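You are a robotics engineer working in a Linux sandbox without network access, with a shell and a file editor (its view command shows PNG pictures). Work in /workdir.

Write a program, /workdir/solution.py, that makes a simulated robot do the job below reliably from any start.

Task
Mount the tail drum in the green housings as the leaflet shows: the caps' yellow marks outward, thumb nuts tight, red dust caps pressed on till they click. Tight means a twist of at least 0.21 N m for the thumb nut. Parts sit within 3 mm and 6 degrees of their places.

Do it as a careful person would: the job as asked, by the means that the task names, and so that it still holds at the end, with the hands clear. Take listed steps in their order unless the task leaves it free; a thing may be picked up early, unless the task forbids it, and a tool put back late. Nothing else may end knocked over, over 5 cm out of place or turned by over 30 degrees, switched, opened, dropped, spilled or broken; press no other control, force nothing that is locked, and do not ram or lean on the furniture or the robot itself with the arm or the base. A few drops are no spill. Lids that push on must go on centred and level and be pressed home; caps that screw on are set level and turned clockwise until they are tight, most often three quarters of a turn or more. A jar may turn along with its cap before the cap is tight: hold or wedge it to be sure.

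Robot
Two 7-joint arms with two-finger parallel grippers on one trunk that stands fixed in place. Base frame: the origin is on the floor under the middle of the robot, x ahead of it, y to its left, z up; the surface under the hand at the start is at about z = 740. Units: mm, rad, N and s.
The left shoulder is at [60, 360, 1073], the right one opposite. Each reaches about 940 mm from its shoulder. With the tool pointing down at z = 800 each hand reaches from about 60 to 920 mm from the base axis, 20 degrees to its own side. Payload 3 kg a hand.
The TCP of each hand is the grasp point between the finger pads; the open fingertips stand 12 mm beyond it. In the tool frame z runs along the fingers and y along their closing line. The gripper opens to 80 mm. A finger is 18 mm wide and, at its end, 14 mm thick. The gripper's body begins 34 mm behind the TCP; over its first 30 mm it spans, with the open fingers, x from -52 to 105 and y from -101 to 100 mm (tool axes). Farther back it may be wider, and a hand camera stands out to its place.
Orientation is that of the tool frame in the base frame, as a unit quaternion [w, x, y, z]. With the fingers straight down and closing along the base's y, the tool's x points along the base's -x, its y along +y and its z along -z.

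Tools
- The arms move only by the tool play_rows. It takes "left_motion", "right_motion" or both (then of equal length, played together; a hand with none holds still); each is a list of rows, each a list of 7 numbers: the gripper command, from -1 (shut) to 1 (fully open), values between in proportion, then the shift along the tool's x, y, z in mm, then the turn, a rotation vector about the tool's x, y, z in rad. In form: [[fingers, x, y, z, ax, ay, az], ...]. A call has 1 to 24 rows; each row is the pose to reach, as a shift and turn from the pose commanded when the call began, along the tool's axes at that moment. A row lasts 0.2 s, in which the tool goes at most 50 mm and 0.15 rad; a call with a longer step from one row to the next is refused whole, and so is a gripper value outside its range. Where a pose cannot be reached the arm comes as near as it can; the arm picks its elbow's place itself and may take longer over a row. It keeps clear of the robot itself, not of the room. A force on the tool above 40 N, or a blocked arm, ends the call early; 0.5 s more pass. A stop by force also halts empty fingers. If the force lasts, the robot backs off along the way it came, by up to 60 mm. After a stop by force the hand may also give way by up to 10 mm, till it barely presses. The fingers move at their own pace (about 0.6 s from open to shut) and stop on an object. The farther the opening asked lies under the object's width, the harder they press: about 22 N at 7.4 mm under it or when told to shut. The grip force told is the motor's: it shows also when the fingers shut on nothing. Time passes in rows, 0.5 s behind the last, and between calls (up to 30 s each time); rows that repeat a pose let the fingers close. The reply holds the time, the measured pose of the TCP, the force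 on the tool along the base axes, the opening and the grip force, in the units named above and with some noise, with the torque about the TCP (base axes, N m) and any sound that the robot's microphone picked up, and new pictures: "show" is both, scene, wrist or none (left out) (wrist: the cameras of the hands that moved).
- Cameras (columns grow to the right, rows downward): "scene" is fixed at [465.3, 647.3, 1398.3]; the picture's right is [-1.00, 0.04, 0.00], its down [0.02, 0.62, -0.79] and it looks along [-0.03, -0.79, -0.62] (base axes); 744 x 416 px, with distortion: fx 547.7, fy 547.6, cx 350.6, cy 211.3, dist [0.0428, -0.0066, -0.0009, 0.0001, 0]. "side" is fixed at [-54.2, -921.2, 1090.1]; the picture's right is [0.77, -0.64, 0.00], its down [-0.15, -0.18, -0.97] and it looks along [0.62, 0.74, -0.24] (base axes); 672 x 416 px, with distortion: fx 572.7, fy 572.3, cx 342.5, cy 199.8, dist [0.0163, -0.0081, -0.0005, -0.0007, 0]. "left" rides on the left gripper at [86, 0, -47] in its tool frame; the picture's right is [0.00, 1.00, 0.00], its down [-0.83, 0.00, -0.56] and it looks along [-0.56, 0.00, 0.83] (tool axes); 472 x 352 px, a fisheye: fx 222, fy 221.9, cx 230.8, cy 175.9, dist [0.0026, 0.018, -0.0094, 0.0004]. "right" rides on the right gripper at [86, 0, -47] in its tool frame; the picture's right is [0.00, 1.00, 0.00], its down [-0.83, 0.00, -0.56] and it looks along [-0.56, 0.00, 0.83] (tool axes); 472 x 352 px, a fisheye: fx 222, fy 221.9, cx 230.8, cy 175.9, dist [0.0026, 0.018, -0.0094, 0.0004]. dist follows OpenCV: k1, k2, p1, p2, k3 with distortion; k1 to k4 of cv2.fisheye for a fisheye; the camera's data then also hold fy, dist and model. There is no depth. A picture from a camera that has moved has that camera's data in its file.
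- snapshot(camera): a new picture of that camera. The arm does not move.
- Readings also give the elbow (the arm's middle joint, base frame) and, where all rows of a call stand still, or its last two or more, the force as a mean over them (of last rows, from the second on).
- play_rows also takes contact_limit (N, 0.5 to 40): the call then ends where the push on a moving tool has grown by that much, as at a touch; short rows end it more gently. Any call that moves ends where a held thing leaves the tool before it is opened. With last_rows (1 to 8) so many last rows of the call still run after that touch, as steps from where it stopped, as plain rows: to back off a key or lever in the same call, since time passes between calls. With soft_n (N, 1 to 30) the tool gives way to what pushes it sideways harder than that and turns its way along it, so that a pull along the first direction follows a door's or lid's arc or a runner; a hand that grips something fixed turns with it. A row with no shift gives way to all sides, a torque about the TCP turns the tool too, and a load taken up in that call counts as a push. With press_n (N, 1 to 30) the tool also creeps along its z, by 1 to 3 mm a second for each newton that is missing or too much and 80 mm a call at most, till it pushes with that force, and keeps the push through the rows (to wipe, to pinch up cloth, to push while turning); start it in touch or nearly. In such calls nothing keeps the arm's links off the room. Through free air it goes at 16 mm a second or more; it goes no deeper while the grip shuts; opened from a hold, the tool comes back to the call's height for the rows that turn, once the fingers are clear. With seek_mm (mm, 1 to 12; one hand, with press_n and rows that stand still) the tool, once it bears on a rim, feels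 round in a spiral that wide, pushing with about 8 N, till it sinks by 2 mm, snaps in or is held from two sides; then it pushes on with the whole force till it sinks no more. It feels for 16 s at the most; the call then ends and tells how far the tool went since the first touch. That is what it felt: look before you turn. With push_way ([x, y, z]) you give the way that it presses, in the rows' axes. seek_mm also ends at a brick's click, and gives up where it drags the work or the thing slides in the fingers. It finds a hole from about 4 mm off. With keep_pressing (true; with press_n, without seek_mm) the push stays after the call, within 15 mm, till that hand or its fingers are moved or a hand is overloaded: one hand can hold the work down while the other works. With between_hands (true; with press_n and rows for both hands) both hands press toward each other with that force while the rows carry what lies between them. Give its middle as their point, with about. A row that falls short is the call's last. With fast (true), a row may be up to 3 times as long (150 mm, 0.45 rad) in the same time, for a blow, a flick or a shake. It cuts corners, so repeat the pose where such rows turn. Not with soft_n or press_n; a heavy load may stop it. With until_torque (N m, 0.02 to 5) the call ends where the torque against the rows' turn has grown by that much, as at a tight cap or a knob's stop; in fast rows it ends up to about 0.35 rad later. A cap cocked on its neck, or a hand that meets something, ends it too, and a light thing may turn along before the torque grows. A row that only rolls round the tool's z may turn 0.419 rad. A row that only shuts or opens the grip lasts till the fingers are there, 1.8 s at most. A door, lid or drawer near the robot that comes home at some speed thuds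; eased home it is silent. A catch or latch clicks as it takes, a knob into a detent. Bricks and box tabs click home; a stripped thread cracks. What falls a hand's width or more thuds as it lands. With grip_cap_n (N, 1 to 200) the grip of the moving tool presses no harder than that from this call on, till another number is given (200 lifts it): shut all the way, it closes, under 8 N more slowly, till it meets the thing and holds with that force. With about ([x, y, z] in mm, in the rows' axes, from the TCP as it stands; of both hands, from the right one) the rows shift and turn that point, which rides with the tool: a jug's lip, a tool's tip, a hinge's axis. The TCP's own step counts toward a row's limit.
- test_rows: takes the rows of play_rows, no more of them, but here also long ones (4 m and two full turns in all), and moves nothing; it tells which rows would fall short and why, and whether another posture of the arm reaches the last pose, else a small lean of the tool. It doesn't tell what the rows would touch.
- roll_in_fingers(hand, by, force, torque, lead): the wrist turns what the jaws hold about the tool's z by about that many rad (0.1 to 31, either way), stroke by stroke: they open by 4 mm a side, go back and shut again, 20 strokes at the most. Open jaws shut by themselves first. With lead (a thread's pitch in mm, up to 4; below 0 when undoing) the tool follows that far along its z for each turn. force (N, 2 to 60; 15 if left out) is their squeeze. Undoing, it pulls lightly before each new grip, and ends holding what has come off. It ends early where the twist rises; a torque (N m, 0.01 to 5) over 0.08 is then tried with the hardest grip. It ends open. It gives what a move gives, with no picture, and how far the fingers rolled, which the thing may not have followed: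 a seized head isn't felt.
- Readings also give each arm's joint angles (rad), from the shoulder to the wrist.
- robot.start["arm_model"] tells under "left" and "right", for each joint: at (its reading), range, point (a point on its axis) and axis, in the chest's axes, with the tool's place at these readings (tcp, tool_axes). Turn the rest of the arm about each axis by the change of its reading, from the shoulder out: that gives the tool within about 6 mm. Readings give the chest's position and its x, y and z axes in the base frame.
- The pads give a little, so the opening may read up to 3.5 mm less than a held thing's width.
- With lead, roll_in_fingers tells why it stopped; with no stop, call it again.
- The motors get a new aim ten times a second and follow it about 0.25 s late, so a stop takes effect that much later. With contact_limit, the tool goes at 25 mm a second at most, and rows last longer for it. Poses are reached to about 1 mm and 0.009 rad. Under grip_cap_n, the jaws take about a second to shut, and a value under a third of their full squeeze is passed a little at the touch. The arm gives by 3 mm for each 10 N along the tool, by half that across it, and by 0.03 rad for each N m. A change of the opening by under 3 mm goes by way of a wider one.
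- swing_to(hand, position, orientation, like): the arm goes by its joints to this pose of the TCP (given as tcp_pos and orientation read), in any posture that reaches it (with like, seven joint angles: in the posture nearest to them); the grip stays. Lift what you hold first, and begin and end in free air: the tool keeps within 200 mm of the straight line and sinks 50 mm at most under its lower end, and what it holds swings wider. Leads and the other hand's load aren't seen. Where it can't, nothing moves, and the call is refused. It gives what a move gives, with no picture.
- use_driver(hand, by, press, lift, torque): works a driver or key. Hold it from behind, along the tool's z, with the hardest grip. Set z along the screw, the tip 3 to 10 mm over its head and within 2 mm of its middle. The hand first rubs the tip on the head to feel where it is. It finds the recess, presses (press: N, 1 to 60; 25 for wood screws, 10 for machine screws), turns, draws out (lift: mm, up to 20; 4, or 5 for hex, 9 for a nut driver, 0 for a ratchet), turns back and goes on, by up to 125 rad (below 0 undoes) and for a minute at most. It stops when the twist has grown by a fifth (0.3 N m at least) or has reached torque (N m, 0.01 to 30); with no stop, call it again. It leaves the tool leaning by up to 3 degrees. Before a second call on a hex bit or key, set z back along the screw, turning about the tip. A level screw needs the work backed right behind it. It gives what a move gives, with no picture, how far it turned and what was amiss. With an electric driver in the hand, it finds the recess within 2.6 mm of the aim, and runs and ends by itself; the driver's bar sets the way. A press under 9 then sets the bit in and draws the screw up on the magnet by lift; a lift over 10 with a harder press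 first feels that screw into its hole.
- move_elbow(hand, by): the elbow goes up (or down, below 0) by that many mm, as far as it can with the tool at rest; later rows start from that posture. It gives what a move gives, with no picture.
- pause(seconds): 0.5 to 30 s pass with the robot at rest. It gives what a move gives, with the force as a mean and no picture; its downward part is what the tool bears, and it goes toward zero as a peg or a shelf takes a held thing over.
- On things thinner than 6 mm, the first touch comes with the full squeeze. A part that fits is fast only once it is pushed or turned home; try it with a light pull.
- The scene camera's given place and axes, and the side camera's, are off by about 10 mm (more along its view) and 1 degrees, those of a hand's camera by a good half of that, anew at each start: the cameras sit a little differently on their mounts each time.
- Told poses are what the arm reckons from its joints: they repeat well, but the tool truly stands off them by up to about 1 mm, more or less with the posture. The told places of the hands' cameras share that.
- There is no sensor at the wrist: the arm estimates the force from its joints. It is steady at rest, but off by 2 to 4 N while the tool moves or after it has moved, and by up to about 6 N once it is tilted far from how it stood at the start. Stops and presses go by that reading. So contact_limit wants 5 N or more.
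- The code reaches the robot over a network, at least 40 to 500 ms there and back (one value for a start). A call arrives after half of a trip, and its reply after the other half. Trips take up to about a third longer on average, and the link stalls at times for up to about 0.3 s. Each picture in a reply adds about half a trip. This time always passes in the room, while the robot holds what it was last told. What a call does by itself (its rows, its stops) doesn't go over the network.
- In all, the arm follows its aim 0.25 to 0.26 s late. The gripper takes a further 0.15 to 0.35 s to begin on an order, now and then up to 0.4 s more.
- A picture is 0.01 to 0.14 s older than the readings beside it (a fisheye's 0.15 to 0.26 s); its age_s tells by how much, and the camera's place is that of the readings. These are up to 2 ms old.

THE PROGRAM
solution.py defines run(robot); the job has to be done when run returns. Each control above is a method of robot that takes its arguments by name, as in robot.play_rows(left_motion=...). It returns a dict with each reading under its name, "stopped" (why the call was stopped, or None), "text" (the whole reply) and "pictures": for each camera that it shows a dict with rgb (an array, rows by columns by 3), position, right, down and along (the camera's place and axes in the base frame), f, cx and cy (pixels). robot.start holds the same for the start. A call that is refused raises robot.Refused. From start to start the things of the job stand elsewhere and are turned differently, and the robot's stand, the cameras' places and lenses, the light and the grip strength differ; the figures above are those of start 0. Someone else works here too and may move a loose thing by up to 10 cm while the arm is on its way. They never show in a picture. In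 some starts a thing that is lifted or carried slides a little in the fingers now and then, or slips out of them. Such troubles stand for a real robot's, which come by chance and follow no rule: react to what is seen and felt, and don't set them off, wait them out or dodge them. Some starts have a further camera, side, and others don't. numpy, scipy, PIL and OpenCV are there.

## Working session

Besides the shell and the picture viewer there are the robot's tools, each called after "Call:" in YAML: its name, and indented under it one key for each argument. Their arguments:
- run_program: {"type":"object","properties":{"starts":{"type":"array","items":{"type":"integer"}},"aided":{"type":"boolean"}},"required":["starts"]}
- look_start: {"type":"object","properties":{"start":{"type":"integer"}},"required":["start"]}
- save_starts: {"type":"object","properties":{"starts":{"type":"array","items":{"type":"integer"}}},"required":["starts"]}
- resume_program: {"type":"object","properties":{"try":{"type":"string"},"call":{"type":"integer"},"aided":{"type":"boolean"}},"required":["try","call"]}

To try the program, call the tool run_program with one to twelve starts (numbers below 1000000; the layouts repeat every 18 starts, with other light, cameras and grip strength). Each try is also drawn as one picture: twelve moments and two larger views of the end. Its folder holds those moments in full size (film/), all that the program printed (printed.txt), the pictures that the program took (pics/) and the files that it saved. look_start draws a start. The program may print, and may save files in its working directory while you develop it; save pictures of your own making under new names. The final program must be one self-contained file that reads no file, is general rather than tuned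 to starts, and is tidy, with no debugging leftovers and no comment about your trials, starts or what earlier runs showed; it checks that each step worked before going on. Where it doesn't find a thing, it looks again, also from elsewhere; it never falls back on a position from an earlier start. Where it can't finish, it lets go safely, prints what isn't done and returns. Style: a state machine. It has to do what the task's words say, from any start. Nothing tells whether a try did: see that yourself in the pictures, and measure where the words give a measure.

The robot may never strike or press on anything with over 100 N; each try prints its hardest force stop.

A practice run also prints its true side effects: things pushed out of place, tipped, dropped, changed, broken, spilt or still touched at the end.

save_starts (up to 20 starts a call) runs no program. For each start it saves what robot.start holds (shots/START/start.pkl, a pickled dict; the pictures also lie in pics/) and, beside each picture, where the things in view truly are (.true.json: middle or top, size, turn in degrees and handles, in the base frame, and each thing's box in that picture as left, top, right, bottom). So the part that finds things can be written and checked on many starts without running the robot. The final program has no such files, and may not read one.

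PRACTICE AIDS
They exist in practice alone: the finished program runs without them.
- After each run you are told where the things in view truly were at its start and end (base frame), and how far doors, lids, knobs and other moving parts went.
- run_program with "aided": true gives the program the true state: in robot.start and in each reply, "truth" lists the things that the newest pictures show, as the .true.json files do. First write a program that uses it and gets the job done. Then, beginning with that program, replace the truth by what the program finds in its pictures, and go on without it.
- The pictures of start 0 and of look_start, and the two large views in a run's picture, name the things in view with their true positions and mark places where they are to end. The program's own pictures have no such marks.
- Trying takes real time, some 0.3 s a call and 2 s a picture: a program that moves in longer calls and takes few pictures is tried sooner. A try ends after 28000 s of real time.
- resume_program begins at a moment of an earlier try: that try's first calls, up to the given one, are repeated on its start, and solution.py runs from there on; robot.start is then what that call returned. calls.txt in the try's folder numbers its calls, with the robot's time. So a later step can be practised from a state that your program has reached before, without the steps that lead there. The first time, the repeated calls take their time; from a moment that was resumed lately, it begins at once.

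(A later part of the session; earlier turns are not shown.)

```bash
cd /workdir; cat src/f_arm.py src/g_bench.py
```

```text
# ---------------------------------------------------------------- the arms

DOWN = np.diag([-1.0, 1.0, -1.0])
CRUISE = BENCH + 170        # height of the tool between places
TOUCH = 7.0                 # the push that counts as a touch, in N
FULL_STRETCH = 716.0        # from the shoulder to the wrist


class Trouble(Exception):
    """A step did not work out."""


def down(yaw, pitch=0.0, roll=0.0):
    """A tool pointing down; with no yaw its camera is on the robot's side."""
    return turn(yaw * EZ) @ turn(pitch * EY) @ turn(roll * EX) @ DOWN


def between(start, goal, step=45.0, angle=0.14):
    """Poses on the straight way to the goal, one for each row."""
    shift, spin = goal.p - start.p, rotvec_of(goal.R @ start.R.T)
    count = int(max(norm(shift) / step, norm(spin) / angle)) + 1
    return [start.nudged(np.concatenate([shift, spin]) * k / count) for k in range(1, count + 1)]


class Link:
    """The line to the robot, and its latest reply."""

    def __init__(self, robot):
        self.robot, self.reply, self.sounds = robot, robot.start, ""

    def call(self, control, **arguments):
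        try:
            self.reply = getattr(self.robot, control)(**arguments)
        except self.robot.Refused as refusal:
            raise Trouble(f"the robot refused a move: {refusal}") from None
        self.sounds += " ".join(line for line in self.reply["text"].splitlines() if line.startswith("heard"))
        return self.reply

    def play(self, paths, look=False, **options):
        """Takes each arm through its poses, together; gives the arms' views at the end if asked."""
        count = max(map(len, paths.values())) + 2 * look
        paths = {arm: path + path[-1:] * (count - len(path)) for arm, path in paths.items()}
        origins = {arm: arm.pose for arm in paths}
        for first in range(0, count, 24):
            motions = {f"{arm.side}_motion": arm.rows(origins[arm], path[first:first + 24])
                       for arm, path in paths.items()}
            show = {"show": "wrist"} if look and first + 24 >= count else {}
            self.call("play_rows", **motions, **show, **options)
            for arm in paths:
                arm.mind_load()
            if self.reply["stopped"] and not options:
                raise Trouble(f"a move was {self.reply['stopped']}")
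            if self.reply["stopped"]:
                break
            origins = {arm: path[first:first + 24][-1] for arm, path in paths.items()}
        return [arm.look() for arm in paths] if look else None


class Arm:
    """One arm with its gripper and camera."""

    def __init__(self, link, side):
        self.link, self.side = link, side
        self.sign = 1 if side == "left" else -1
        chest = Pose(link.reply["chest position"], np.array(link.reply["chest axes"]).T)
        self.shoulder = chest([60, 360 * self.sign, 0])
        self.home = Pose([330, 450 * self.sign, BENCH + 270], down(-20 * DEG * self.sign))
        self.grip, self.held, self.held_width = 1.0, None, 0.0
        self.mounts, self.camera_error = [], Pose()
        self.sighting = None, None

    def reading(self, name):
        return self.link.reply[f"{self.side}_{name}"]

    @property
    def told(self):
        return Pose(self.reading("tcp_pos"), Rotation.from_quat(np.roll(self.reading("orientation"), -1)).as_matrix())

    @property
    def pose(self):
        """The tool's pose; a picture's camera pose tells it more steadily than the joints do."""
        reply, view = self.sighting
        return view.tool if reply is self.link.reply else self.told

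    @property
    def width(self):
        return self.reading("gripper_width")

    @property
    def mount(self):
        """The camera's told pose in the tool's axes."""
        turns = Rotation.from_matrix([mount.R for mount in self.mounts])
        return Pose(np.mean([mount.p for mount in self.mounts], 0), turns.mean().as_matrix())

    def look(self):
        """The view from where the hand is now."""
        reply = self.link.reply
        if self.sighting[0] is not reply:
            pictures = reply.get("pictures") or {}
            if self.side not in pictures:
                pictures = self.link.robot.snapshot(camera=self.side)["pictures"]
            view = View(pictures[self.side])
            if len(self.mounts) < 24:
                self.mounts.append(self.told.inv @ view.told)
            view.pose, view.tool = view.told @ self.camera_error, view.told @ self.mount.inv
            view.screens = [(hand_shape(self.width), view.tool)]
            self.sighting = reply, view
        return self.sighting[1]

    def rows(self, origin, poses):
        steps = [origin.inv @ pose for pose in poses]
        return [[float(x) for x in (self.grip, *step.p, *rotvec_of(step.R))] for step in steps]

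    def spare_yaw(self, tool):
        """The tool's yaw, counted from the middle of the range that the wrist has at this place."""
        return wrap(heading(-tool.R[:, 0]) - heading(tool.p - self.shoulder) + self.sign * 45 * DEG)

    def stretch(self, tool):
        """How far the wrist must be from the shoulder for this tool pose."""
        flange = tool([0, 0, -207]) - self.shoulder
        return float(np.hypot(flange @ tool.axis, norm(np.cross(flange, tool.axis)) - 88))

    def reaches(self, tool):
        return self.stretch(tool) < FULL_STRETCH and abs(self.spare_yaw(tool)) < 155 * DEG

    def nearest(self, tool):
        """This tool pose, drawn toward the shoulder until it is within easy reach."""
        while self.stretch(tool) > FULL_STRETCH - 20:
            tool = tool.shifted(5 * unit((self.shoulder - tool.p) * [1, 1, 0]))
        return tool

    def way(self, start, goal, step=45.0):
        """Poses on a straight line to the goal, turning the way round that the wrist allows."""
        yaws = [heading(-tool.R[:, 0]) for tool in (start, goal)]
        swing = (self.spare_yaw(goal) - self.spare_yaw(start)
                 + wrap(heading(goal.p - self.shoulder) - heading(start.p - self.shoulder)))
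        first, last = (turn(-yaw * EZ) @ tool.R for yaw, tool in zip(yaws, (start, goal)))
        lean = rotvec_of(last @ first.T)
        count = int(max(norm(goal.p - start.p) / step, (abs(swing) + norm(lean)) / 0.14)) + 1
        return [Pose(start.p + (goal.p - start.p) * share, turn((yaws[0] + swing * share) * EZ) @ turn(lean * share) @ first)
                for share in np.arange(1, count + 1) / count]

    def route(self, goal, height=CRUISE, step=45.0):
        """Poses that go up to a safe height, across and down to the goal."""
        start = self.pose
        rise = start.shifted(EZ * max(0, height - start.p[2]))
        above = goal.shifted(EZ * max(0, height - goal.p[2]))
        path = between(start, rise, step) if height > start.p[2] + 2 else []
        path += self.way(path[-1] if path else start, above, step)
        return path + (between(above, goal, step) if height > goal.p[2] else [])

    def play(self, path, look=False, **options):
        views = self.link.play({self: path}, look, **options)
        return views[0] if look else None

    def move(self, goal, step=45.0, look=False, **options):
        return self.play(between(self.pose, goal, step), look, **options)

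    def travel(self, goal, height=CRUISE, look=False, step=45.0):
        view = self.play(self.route(goal, height, step), look)
        if norm(self.pose.p - goal.p) > 10 or norm(rotvec_of(self.pose.R @ goal.R.T)) > 0.1:
            raise Trouble(f"the {self.side} hand did not get to where it was sent")
        return view

    def feel(self, goal, force=TOUCH, look=False):
        """Moves slowly to the goal, but no farther than to a push of this force."""
        return self.move(goal, 5, look, contact_limit=force)

    def set_opening(self, opening):
        self.grip = float(np.clip(opening / 40 - 1, -1, 1))

    def fingers(self, opening, look=False):
        """Opens or shuts the fingers with the tool at rest."""
        self.set_opening(opening)
        return self.play([self.pose] * 2, look)

    def take_up(self, part):
        """Notes that the fingers hold this part; its pose is in the tool's axes."""
        self.held, self.held_width = part, self.width

    def let_go(self, play=4.5):
        self.held = None
        self.fingers(self.width + 1 + 2 * play)

    def mind_load(self):
        if self.held and self.width < self.held_width - 4:
            kind, self.held = self.held.kind, None
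            raise Trouble(f"the {kind} slipped out of the fingers")

    def check_hold(self, view, screens=()):
        """The held part's pose in the tool's axes as this view shows it, allowing for a slide in the fingers."""
        held, tool = self.held, view.tool
        view.screens = view.screens[:1]
        best = fit(held.shape, tool @ held.pose, [view], [0.4, 0.6, 0.4, 0.1, 0.5, 0.1], tool.R, screens, (3, 2, 1.5, 1.5))
        if best.support < 0.85 * held.merit:
            guesses = [tool @ held.pose.nudged(np.array([0, 0, drop, 0, tilt * DEG, 0]))
                       for drop in (0, 4, 8) for tilt in (0, -8, 8, -16, 16)]
            slid = max((fit(held.shape, guess, [view], [2.5, 0.6, 2.5, 0.1, 5, 0.1], tool.R, screens) for guess in guesses),
                       key=lambda result: result.support)
            if slid.support > best.support + 0.1:
                best, held.pose = slid, tool.inv @ slid.pose
            held.merit = max(best.support, 0.5)
        view.screens.append((held.shape, best.pose))
        return tool.inv @ best.pose


# ---------------------------------------------------------------- what lies on the bench, and how to take it

PLAY = 4.5                  # between an open finger and what it is to take
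FLAT_PITCH = 30 * DEG       # of a tool that takes a flat-lying ring to thread it
RINGS = ("spacer", "bearing")
# How far over a part's origin the TCP may be, the best first: across a lying part, by its faces, round an upright one.
ACROSS = {"drum": (2, 6), "shaft": (2, 6), "spacer": (1, 7), "bearing": (0, 5.5)}
BY_FACES = {"spacer": (4, 13), "bearing": (8, 19), "disc": (26,)}
UPRIGHT = {"spacer": (10,), "bearing": (0,), "disc": (0,), "cap": (28, 32), "nut": (12,), "dust cap": (6, 11)}
# The cardboard trays look like the bench. Each runs from under its part toward the robot's left.
TRAYS = {
    "shaft": Shape().box([-26, -95, 0], [26, 210, 3]).box([-24, -66, 0], [24, -50, 30])
    .box([-24, 50, 0], [24, 66, 30]).box([-26, 125, 0], [26, 195, 30]),
    "disc": Shape().box([-28, -12, 0], [28, 122, 3]).box([-20, -9, 0], [20, 9, 32])
    .box([-20, 36, 0], [20, 58, 30]).box([-15, 90, 0], [15, 112, 24]),
}


@lru_cache
def hand_points(opening):
    """Points on the fingers and on the underside of the hand."""
    cloud = np.vstack([hand_shape(opening).cloud, CAMERA_BODY.cloud[::2]])
    return cloud[cloud[:, 2] > -34.5][::2]


@dataclass
class Grasp:
    """A way to take a part: the tool's pose, the part's width between the pads, and how awkward it is."""
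    arm: Arm
    part: Part
    tool: Pose
    width: float
    cost: float

    @property
    def opening(self):
        return min(80.0, self.width + 2 * PLAY)


def holds(part, to_mount):
    """Tool poses for a part, with its width and a small cost; only some hold it as it has to be mounted."""
    kind, (radius, half) = part.kind, SIZES[part.kind]
    leans = [(0, 0)] if to_mount else [(0, 0), (15 * DEG, 0), (-15 * DEG, 0)]
    opposite, ways = np.array([0, np.pi]), []
    if kind == "cap":
        ways.append((heading(part.pose.R[:, 0]) + opposite, 2 * half, UPRIGHT[kind], leans))
    elif part.upright:
        leans = [(FLAT_PITCH, 0)] if to_mount and kind in RINGS else leans
        ways.append((np.arange(0, 360, 15) * DEG, 2 * radius, UPRIGHT[kind], leans))
    else:
        yaws = heading(part.pose.axis) + opposite
        if kind in ACROSS:
            ways.append((yaws, 2 * radius, ACROSS[kind], leans + [(0, roll * DEG) for roll in (-20, -10, 10, 20)]))
        if kind == "disc" or (kind in BY_FACES and not to_mount):
            ways.append((yaws + np.pi / 2, 2 * half, BY_FACES[kind], leans))
    for yaws, width, heights, leans in ways:
        for yaw, height, (pitch, roll) in itertools.product(yaws, heights, leans):
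            tool = Pose(part.pose.p - height * down(yaw, 0, roll)[:, 2], down(yaw, pitch, roll))
            dip = BENCH + 2.5 - tool(hand_points(width + 2 * PLAY))[:, 2].min()
            if dip <= 0 or not roll:
                yield tool.shifted(max(dip, 0) * EZ), width, 0.15 * (height - heights[0]) + 2 * abs(pitch) + 2 * abs(roll)


class Bench:
    """The base, the parts that are mounted on it, and the loose things round it."""

    def __init__(self, base):
        self.base = base
        self.mounted, self.loose, self.trays, self.views = [], [], [], []

    def on_base(self, spot):
        return bool((np.abs(self.base.inv(spot)[:2]) < [70, 115]).all())

    def take_stock(self, views, wanted):
        """Finds the loose parts anew; wanted tells how many of each kind there should be."""
        self.views = list(views)
        middle = self.base.p[:2] - [70, 0]
        found = distinct([part for kind in wanted if wanted[kind] > 0
                          for part in find_parts(kind, views, middle, (300, 480), self.on_base)])
        self.loose = [part for kind in wanted
                      for part in [part for part in found if part.kind == kind and part.merit > 0.12][:wanted[kind]]]
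        for part in self.loose:
            self.note_tray(part)

    def remember(self, views):
        """Keeps the latest close views beside those of the survey."""
        self.views = self.views[:8] + (self.views[8:] + views)[-6:]

    def find_again(self, part, views):
        """The part as found within a hand's breadth of where it was, or None."""
        self.remember(views)
        others = [other for other in self.loose if other is not part]
        found = [seen for seen in find_parts(part.kind, views, part.pose.p[:2], (150, 150), self.on_base)
                 if seen.merit > 0.2 and all(norm(seen.pose.p - other.pose.p) > 10 for other in others)]
        return found[0] if found else None

    def note_tray(self, part):
        if part.kind in TRAYS and part.pose.p[2] > BENCH + 20:
            leftward = heading(part.pose.axis * np.sign(part.pose.axis[1]))
            place = Pose([*part.pose.p[:2], BENCH], turn((leftward - np.pi / 2) * EZ))
            self.trays = [tray for tray in self.trays if norm(tray[1].p - place.p) > 30] + [(TRAYS[part.kind], place)]

    def things(self, but=None):
        parts = [(part.shape, part.pose) for part in self.mounted + self.loose if part is not but]
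        return [(BASE, self.base)] + self.trays + parts

    def room(self, points, but=None):
        """How far each point is from the nearest known thing, up to 60 mm."""
        gaps = np.full(len(points), 60.0)
        for shape, pose in self.things(but):
            local = pose.inv(points)
            near = ((local > shape.bounds[0] - 60) & (local < shape.bounds[1] + 60)).all(1)
            gaps[near] = np.minimum(gaps[near], shape.gap(local[near]))
        return gaps

    def seen_through(self, points):
        """For each point, how surely some picture shows bare wood behind it."""
        return np.max([sample(view.bare_wood, view.project(points)) for view in self.views], 0)

    def awkwardness(self, arm, tool, opening, but=None):
        """Zero for a tool pose with room and reach to spare, above 5 where the hand would touch something."""
        if not arm.reaches(tool):
            return np.inf
        points = tool(hand_points(opening))
        gaps = self.room(points, but)
        far_side = points[::5, 0] > self.base.p[0] - 100
        unknown = far_side & (gaps[::5] > 25) & (points[::5, 2] > BENCH + 25) & (self.seen_through(points[::5]) < 0.5)
        return (max(0, 6 - gaps.min()) + 25 * unknown.mean() + 2 * ramp(arm.stretch(tool), 680, FULL_STRETCH)
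                + (arm.spare_yaw(tool) / 2) ** 2)

    def grasps(self, parts, arms, to_mount=True):
        """All the ways for these arms to take one of these parts, the best first."""
        grasps = [Grasp(arm, part, *hold) for part in parts for arm in arms for hold in holds(part, to_mount)]
        for grasp in grasps:
            grasp.cost += self.awkwardness(grasp.arm, grasp.tool, grasp.opening, grasp.part) + grasp.part.misses(grasp.tool)
        return sorted((grasp for grasp in grasps if np.isfinite(grasp.cost)), key=lambda grasp: grasp.cost)

    def free_spots(self, part, arms, toward):
        """Places of bare bench for this part that all these arms reach, the best first."""
        spots = floor_grid(self.base.p[:2] - [50, 0], (210, 400))[::4, ::4].reshape(-1, 3)
        spots = spots[[all(arm.stretch(Pose(spot + 20 * EZ, DOWN)) < 690 for arm in arms) for spot in spots]]
        radius = SIZES[part.kind][0] if part.kind != "shaft" else SIZES["shaft"][1]
        ring = np.array([level(angle) * (radius + out) for angle in np.arange(12) * 30 * DEG for out in (-10, 10, 25)])
        wood = plan_view(self.views, spots[:, None] + ring, ["wood"])[0].mean(1)
        score = (np.minimum(self.room(spots + 2 * EZ, part) - radius, 30) + 0.4 * self.room(spots + 70 * EZ, part)
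                 + 60 * wood + 0.03 * spots @ toward)
        return spots[np.argsort(-score)]
```

```bash
cd /workdir; cat src/h_hands.py src/i_drum.py
```

```text
# ---------------------------------------------------------------- taking things and putting them down

HOVER = 70.0                # how far back from a grasp the hand looks at it
GOOD_SIGHT = 0.3            # the merit of a part that is surely seen
AWKWARD = 4.5


class Hands:
    """Both arms at the bench: they look round, take parts and carry them over to each other."""

    def __init__(self, robot):
        self.link = Link(robot)
        self.arms = [Arm(self.link, side) for side in HANDS]
        self.bench = None

    def other(self, arm):
        return self.arms[arm is self.arms[0]]

    def look_from(self, poses):
        """Takes both arms to these poses, or as near as they reach, and gives their views."""
        return self.link.play({arm: arm.route(arm.nearest(pose), CRUISE - 40) for arm, pose in zip(self.arms, poses)}, True)

    def locate_base(self):
        views = []
        for x, y in ((480, 230), (620, 330), (380, 160)):
            views += self.look_from([Pose([x, arm.sign * y, BENCH + 280], down(0, 10 * DEG)) for arm in self.arms])
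            base = find_base(views)
            if base:
                self.bench = Bench(base.pose)
                return
        raise Trouble("the base with the green housings is not in sight")

    def calibrate(self):
        """Finds how each camera sits on its hand, from looks at the wood on either side of the base."""
        stops = ((50, 18, 50, -45), (50, 0, -50, 45), (-20, 15, -35, -60), (-20, 0, 35, 60),
                 (-95, 18, -65, 0), (-95, 0, 65, 0), (-165, 15, 0, 65), (-165, 0, 0, -65))
        pending = list(self.arms)
        for ahead, aside in ((-110, 240), (-20, 270)):
            centres = [np.array([*(self.bench.base.p[:2] + [ahead, arm.sign * aside]), BENCH + 135]) for arm in self.arms]
            views = [self.look_from([Pose(centre + [dx, arm.sign * dy, 0], down(arm.sign * yaw * DEG, pitch * DEG))
                                     for arm, centre in zip(self.arms, centres)]) for yaw, pitch, dx, dy in stops]
            for arm, own, centre in zip(self.arms, zip(*views), centres):
                error = mount_error(own, centre) if arm in pending else None
                if error:
                    arm.camera_error = error
                    pending.remove(arm)
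            if not pending:
                return
        raise Trouble("the hand cameras could not be calibrated")

    def survey(self, arms, shift=0.0):
        """Views of the whole bench from above, by one arm or by both."""
        views = []
        for ahead, sideways in ((-130, 115), (60, 115), (60, -115), (-130, -115)):
            poses = {arm: Pose([*(self.bench.base.p[:2] + [ahead + shift, 235 * arm.sign + sideways]), BENCH + 260],
                               down(0, 15 * DEG)) for arm in arms}
            if len(arms) == 1:
                self.make_way(arms[0], poses[arms[0]].p)
            views += self.link.play({arm: arm.route(arm.nearest(pose)) for arm, pose in poses.items()}, True)
        return views

    def make_way(self, arm, spot):
        """Takes the other arm out of the way of work at this spot."""
        other = self.other(arm)
        if other.held:
            wanted = other.sign * spot[1] + 240 - other.sign * other.pose.p[1]
            if wanted > 10:
                other.move(other.pose.shifted(other.sign * wanted * EY), step=30)
        elif norm(other.pose.p - other.home.p) > 20:
            other.travel(other.home)

    def sight(self, arm, part, view):
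        """Renews the part's pose from a close view, seeking round about if it has been moved."""
        seen = appraise(part.kind, part.pose, [view])
        if seen.merit < GOOD_SIGHT:
            spot = part.pose.p * [1, 1, 0] + (BENCH + 190) * EZ
            yaw = heading(spot - arm.shoulder)
            views = [arm.travel(arm.nearest(Pose(spot + 40 * side * level(yaw + np.pi / 2), down(yaw, 10 * DEG))), look=True)
                     for side in (-1, 1)]
            seen = self.bench.find_again(part, views + [view])
        if seen is None:
            self.bench.loose.remove(part)
            raise Trouble(f"a {part.kind} is not where it was")
        part.pose, part.merit = seen.pose, seen.merit

    def pick(self, grasp):
        """Takes the part and lifts it; False if it has to be tried in another way."""
        arm, part, expected = grasp.arm, grasp.part, grasp.part.pose
        self.make_way(arm, grasp.tool.p)
        arm.set_opening(grasp.opening)
        first = arm.travel(grasp.tool @ Pose(-HOVER * EZ), look=True)
        self.bench.remember([first])
        self.sight(arm, part, first)
        change = part.pose @ expected.inv
        if arm.look() is not first or norm(part.pose.p - expected.p) > 8 or norm(rotvec_of(change.R)) > 12 * DEG:
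            return False
        tool = change @ grasp.tool
        arm.move(tool @ Pose(-(HOVER - 25) * EZ))
        second = arm.feel(tool, look=True)
        spread = [1.5, 1.5, 1.5, 0.5, 0.5, 0.01 if part.round else 2]
        lying = fit(part.shape, part.pose, [first, second], spread).pose
        if fit(part.shape, lying, [second], spread, reaches=(2, 1.5)).support > 0.25:
            if norm(arm.pose.p - tool.p) < 3.5:
                arm.fingers(0)
                if abs(arm.width - grasp.width + 1) < 3:
                    self.bench.loose.remove(part)
                    arm.take_up(Part(part.kind, between_pads(second.tool.inv @ lying)))
                    arm.move(arm.pose.shifted(30 * EZ), step=10)
                    return True
                arm.fingers(grasp.opening)
            part.failed.append(tool)
        arm.move(tool @ Pose(-HOVER * EZ), step=20)
        return False

    def take(self, kind, arms, to_mount=True, parts=None):
        """Has one of these arms take a loose part of this kind, and gives that arm."""
        for _ in range(8):
            choice = [part for part in self.bench.loose if part.kind == kind and (parts is None or part in parts)]
            grasps = self.bench.grasps(choice, arms, to_mount)
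            if not grasps:
                break
            if self.pick(grasps[0]):
                return grasps[0].arm
        raise Trouble(f"no {kind} could be taken")

    def put_down(self, arm, taker):
        """Sets what the arm holds on bare bench where the taker reaches it well."""
        kind, pose = arm.held.kind, arm.pose
        upright = abs((pose @ arm.held.pose).axis[2]) > 0.7
        spots = self.bench.free_spots(Part(kind, pose), [arm, taker], taker.sign * EY)
        for _ in range(4):
            tool = min((self.resting_tool(arm, spots[0], upright, yaw) for yaw in np.arange(0, 360, 30) * DEG),
                       key=lambda tool: self.bench.awkwardness(arm, tool, min(80.0, round(arm.width + 12))))
            self.make_way(arm, tool.p)
            view = arm.travel(tool.shifted(HOVER * EZ), look=True)
            held = arm.check_hold(view)
            if plan_view([view], spots[0] + SIZES[kind][0] * np.pad(FAN, ((0, 0), (0, 1))), ["wood"]).mean() > 0.5:
                lowest = (tool @ held)(arm.held.shape.cloud)[:, 2].min()
                tool = tool.shifted((BENCH - lowest - 0.3) * EZ)
                arm.move(tool.shifted(12 * EZ), step=20)
                arm.feel(tool)
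                self.bench.loose.append(Part(kind, arm.pose @ held))
                arm.let_go()
                arm.move(arm.pose @ Pose(-HOVER * EZ), step=15)
                return
            spots = spots[np.linalg.norm(spots - spots[0], axis=1) > 50]
        raise Trouble(f"there is no room to set the {kind} down")

    @staticmethod
    def resting_tool(arm, spot, upright, yaw):
        """The tool's pose, turned by this yaw, in which what it holds rests level on the spot."""
        axis = arm.pose.R @ arm.held.pose.axis
        flat = np.sign(axis[2]) * EZ if upright else unit(axis * [1, 1, 0])
        R = turn(yaw * EZ) @ turn_between(axis, flat) @ arm.pose.R
        below = (Pose(R=R) @ arm.held.pose)(arm.held.shape.cloud)[:, 2].min()
        return Pose(spot - R @ arm.held.pose.p * [1, 1, 0] - below * EZ, R)

    def bring_near(self, part, taker):
        """Moves a part to a free place if the taker cannot take it well where it lies."""
        mounting = [grasp.cost for grasp in self.bench.grasps([part], [taker])]
        anyhow = [grasp.cost for grasp in self.bench.grasps([part], self.arms, to_mount=False)]
        if anyhow and min(mounting, default=np.inf) > max(AWKWARD, min(anyhow) + 2):
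            self.put_down(self.take(part.kind, self.arms, to_mount=False, parts=[part]), taker)


def between_pads(pose):
    """A part's pose in the tool's axes once the pads have centred and squared it."""
    square = max(pose.R.T, key=lambda axis: abs(axis[1]))
    if abs(pose.axis[1]) < 0.5 and abs(square[1]) < 0.98:
        spin = turn_between(pose.axis, unit(pose.axis * [1, 0, 1]))
    else:
        spin = turn_between(square, np.sign(square[1]) * EY)
    return Pose(pose.p * [1, 0, 1], spin @ pose.R)


# ---------------------------------------------------------------- building the drum in the air

NEAR, FAR = -1, 1           # the ends of the shaft, as seen from the robot
SHAFT_END, DRUM_END, FINGER_SIDE = SIZES["shaft"][1], SIZES["drum"][1], 9.0
BEARINGS_APART = 133.0      # between their inner faces, so that they pass the housings' lips
CHAMFER_CONTRAST = 0.07


class Stack:
    """The drum, held level in one hand, while the other hand feeds parts onto its axis from the opposite side."""

    def __init__(self, hands, holder):
        self.hands, self.holder, self.feeder = hands, holder, hands.other(holder)
        self.shaft = None               # where the shaft's middle is along the axis
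        self.rings = {}                 # the same for each ring, by its kind and end
        self.mismatch = np.zeros(3)     # from where the holder reckons the drum to where the feeder does

    def station(self, swing=0.0):
        """The holder's pose between the arms."""
        sign = self.holder.sign
        return Pose([max(510, self.hands.bench.base.p[0] - 110), 0, BENCH + 245], down(sign * swing, 0, -sign * np.pi / 2))

    def present(self, swing=0.0):
        """Brings the drum to the station and gives its pose."""
        holder, place = self.holder, self.station(swing)
        if norm(holder.pose.p - place.p) > 5 or norm(rotvec_of(holder.pose.R @ place.R.T)) > 0.05:
            holder.travel(place, place.p[2] - 10, look=True, step=30)
        return self.drum_pose(holder.look())

    def drum_pose(self, view):
        """The drum's pose in the holder's view, with its axis toward the far end."""
        def forward(held):
            return view.tool @ Pose.along(held.p, held.axis * np.sign(-held.axis[0]))
        return forward(self.holder.check_hold(view, self.pieces(forward(self.holder.held.pose), "drum")))

    def pieces(self, drum, but=None):
        """The shapes and poses of the drum and of all that is on it."""
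        offsets = [("drum", 0.0), ("shaft", self.shaft)] + [(kind, at) for (kind, _), at in self.rings.items()]
        return [(SHAPES[kind], drum @ Pose(at * EZ)) for kind, at in offsets if at is not None and kind != but]

    def measure_shaft(self):
        """Where the shaft's middle is, from where its near chamfer begins in the holder's picture, or None."""
        view = self.holder.look()
        drum = self.drum_pose(view)
        covered = max([DRUM_END] + [SIZES[kind][1] - at for (kind, end), at in self.rings.items() if end == NEAR])
        out = np.arange(covered + 2.5, 92, 0.25)
        facing = heading(drum.inv(view.pose.p))
        arc = np.array([8 * level(facing + angle) for angle in np.linspace(-50, 50, 21) * DEG])
        strip = sample(view.opponent, view.project(drum(arc - out[:, None, None] * EZ)))
        change = np.linalg.norm(strip[3:] - strip[:-3], axis=-1).mean(1) / (strip[1:-2, :, 0].mean(1) + 40)
        peaks = (change == ndimage.maximum_filter1d(change, 7)) & (change > CHAMFER_CONTRAST)
        self.hands.link.strip(out, change, peaks)
        return SHAFT_END - 2 - out[1:-2][peaks.argmax()] if peaks.any() else None

    def shaft_stayed(self, end):
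        """Whether the shaft is where it was before the work at this end; if not, notes how far it may be."""
        before, now = self.shaft, self.measure_shaft()
        covered = end == NEAR and ("spacer", NEAR) in self.rings
        if now is not None and (abs(now - before) < 1.2 or (end * (now - before) < 0 and not covered)):
            self.shaft = now
        else:
            self.shaft = before - end * 40
        return abs(self.shaft - before) < 2

    def feeding_pose(self, held, drum, at):
        """The feeder's pose that has the held part on the axis, this far from the drum's middle."""
        entry = -np.sign(at) * drum.axis
        R = down(heading(drum.axis), 0, self.holder.sign * np.pi / 2)
        lead = R @ held.axis
        lead *= np.sign(held.axis[2] if abs(held.axis[2]) > 0.7 else lead @ entry)
        R = turn_between(lead, entry) @ R
        return Pose(drum(at * EZ) - R @ held.p, R)

    def aside(self, drum):
        """The level direction from the axis toward the feeder."""
        return self.holder.sign * unit(np.cross(drum.axis, EZ))

    def meet(self, held, end):
        """Brings first the feeder and then the drum to the station; gives the drum's pose for the feeder."""
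        swing = (np.pi / 2 - FLAT_PITCH) / 2 * (abs(held.axis[2]) > 0.7)
        place = self.station(swing)
        gate = self.feeding_pose(held, Pose.along(place.p + self.feeder.sign * 170 * EY, -place.R[:, 0]), 60 * end)
        if norm(self.feeder.pose.p - gate.p) > 220 or norm(rotvec_of(self.feeder.pose.R @ gate.R.T)) > 0.3:
            self.feeder.travel(gate, gate.p[2] - 10)
        return self.present(swing).shifted(self.mismatch)

    def come_in(self, ready, drum, end):
        """Takes the feeder from beside the drum to a pose just beyond an end."""
        corner = ready.shifted(55 * self.aside(drum) + 6 * end * drum.axis)
        self.feeder.play(between(self.feeder.pose, corner, 30) + between(corner, ready, 15) + [ready])
        self.feeder.move(ready)

    def withdraw(self, drum, end, length=10):
        """Takes the feeder off along the axis and then aside."""
        clear = self.feeder.pose.shifted(end * length * drum.axis)
        self.feeder.play(between(self.feeder.pose, clear, 12) + between(clear, clear.shifted(80 * self.aside(drum)), 30))

    def aim(self, end, mouth):
        """Lines the held part up with the axis as the feeder's own camera sees it; gives the axis and the hold."""
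        feeder, half = self.feeder, SIZES[self.feeder.held.kind][1]
        drum = self.meet(feeder.held.pose, end)
        R = self.feeding_pose(feeder.held.pose, drum, end).R
        beside = drum(mouth * EZ) + 55 * self.aside(drum) + 30 * feeder.held.upright * end * drum.axis
        views = [feeder.move(Pose(beside + rise * EZ, R), step=30, look=True) for rise in (38, -38)]
        holds = [feeder.check_hold(view) for view in views]
        held = Pose((holds[0].p + holds[1].p) / 2 if norm(holds[0].p - holds[1].p) < 1 else holds[1].p, holds[1].R)
        holder = [(hand_shape(self.holder.width), self.holder.pose)]
        seen = fit(SHAPES["drum"], drum, views, [2.5, 2.5, 2.5, 0.3, 0.3, 0.01], drum.R, self.pieces(drum, "drum") + holder)
        if seen.support < 0.3:
            raise Trouble("the drum is not seen in the other hand")
        self.mismatch, axis = self.mismatch + seen.pose.p - drum.p, seen.pose
        if self.shaft is not None:
            along = Pose(self.shaft * EZ)
            axis = fit(SHAPES["shaft"], axis @ along, views, [0.7, 0.7, 0.7, 0.1, 0.1, 0.01], axis.R,
                       self.pieces(axis, "shaft") + holder, reaches=(3, 2, 1.5, 1.5)).pose @ along.inv
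        self.hands.link.aimed(self, drum, seen, axis)
        self.come_in(self.feeding_pose(held, axis, mouth + end * (half + 5)), axis, end)
        return axis, held

    def insert_shaft(self):
        """Feeds the shaft into the drum as far as the fingers allow, and lets it go."""
        feeder = self.feeder
        axis, held = self.aim(NEAR, -DRUM_END)
        feeder.feel(self.feeding_pose(held, axis, -(DRUM_END + FINGER_SIDE + 5)), 10)
        reached = axis.inv((feeder.pose @ held).p)[2]
        if reached < -SHAFT_END:
            self.withdraw(axis, NEAR, 50)
            raise Trouble("the shaft did not enter the drum")
        self.shaft = reached
        feeder.let_go()
        self.withdraw(axis, NEAR)

    def centre_shaft(self):
        """Pushes the shaft's longer end in with the side of a finger."""
        end, finger = np.sign(self.shaft), Pose.along([0, self.feeder.width / 2 + 9, 2], EX)
        drum = self.meet(finger, end)
        rest = 2.0 * end * (("bearing", end) in self.rings)
        self.come_in(self.feeding_pose(finger, drum, self.shaft + end * (SHAFT_END + FINGER_SIDE + 8)), drum, end)
        self.feeder.feel(self.feeding_pose(finger, drum, rest + end * (SHAFT_END + FINGER_SIDE)), 20)
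        self.withdraw(drum, end)
        self.shaft = self.measure_shaft()
        if self.shaft is None:
            self.shaft = -40.0 * end
        if ("bearing", end) in self.rings:
            self.rings["bearing", end] = self.shaft + end * (SHAFT_END - SIZES["bearing"][1])

    def thread(self, end):
        """Threads the ring that the feeder holds onto this end; a short try first shows that it passes."""
        feeder, kind = self.feeder, self.feeder.held.kind
        half, tip = SIZES[kind][1], self.shaft + end * SHAFT_END
        axis, held = self.aim(end, tip)
        ready = feeder.pose
        feeder.move(self.feeding_pose(held, axis, tip + end * (half - 6)), step=2, contact_limit=TOUCH)
        feeder.move(ready.shifted(end * 4 * axis.axis), step=8)
        if not self.shaft_stayed(end):
            self.withdraw(axis, end, 5)
            raise Trouble(f"the {kind} pushed the shaft along")
        if kind == "spacer":
            at = end * (DRUM_END + half + 0.5)
        else:
            at = self.rings.get(("bearing", -end), self.shaft - end * (BEARINGS_APART / 2 + half)) + end * (BEARINGS_APART + 2 * half)
        feeder.feel(self.feeding_pose(held, axis, at), 10)
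        self.hands.link.fed(self, self.feeding_pose(held, axis, at))
        self.rings[kind, end] = axis.inv((feeder.pose @ held).p)[2]
        feeder.let_go()
        self.withdraw(axis, end)
        if (kind, end) != ("bearing", NEAR):
            self.shaft_stayed(end)
```

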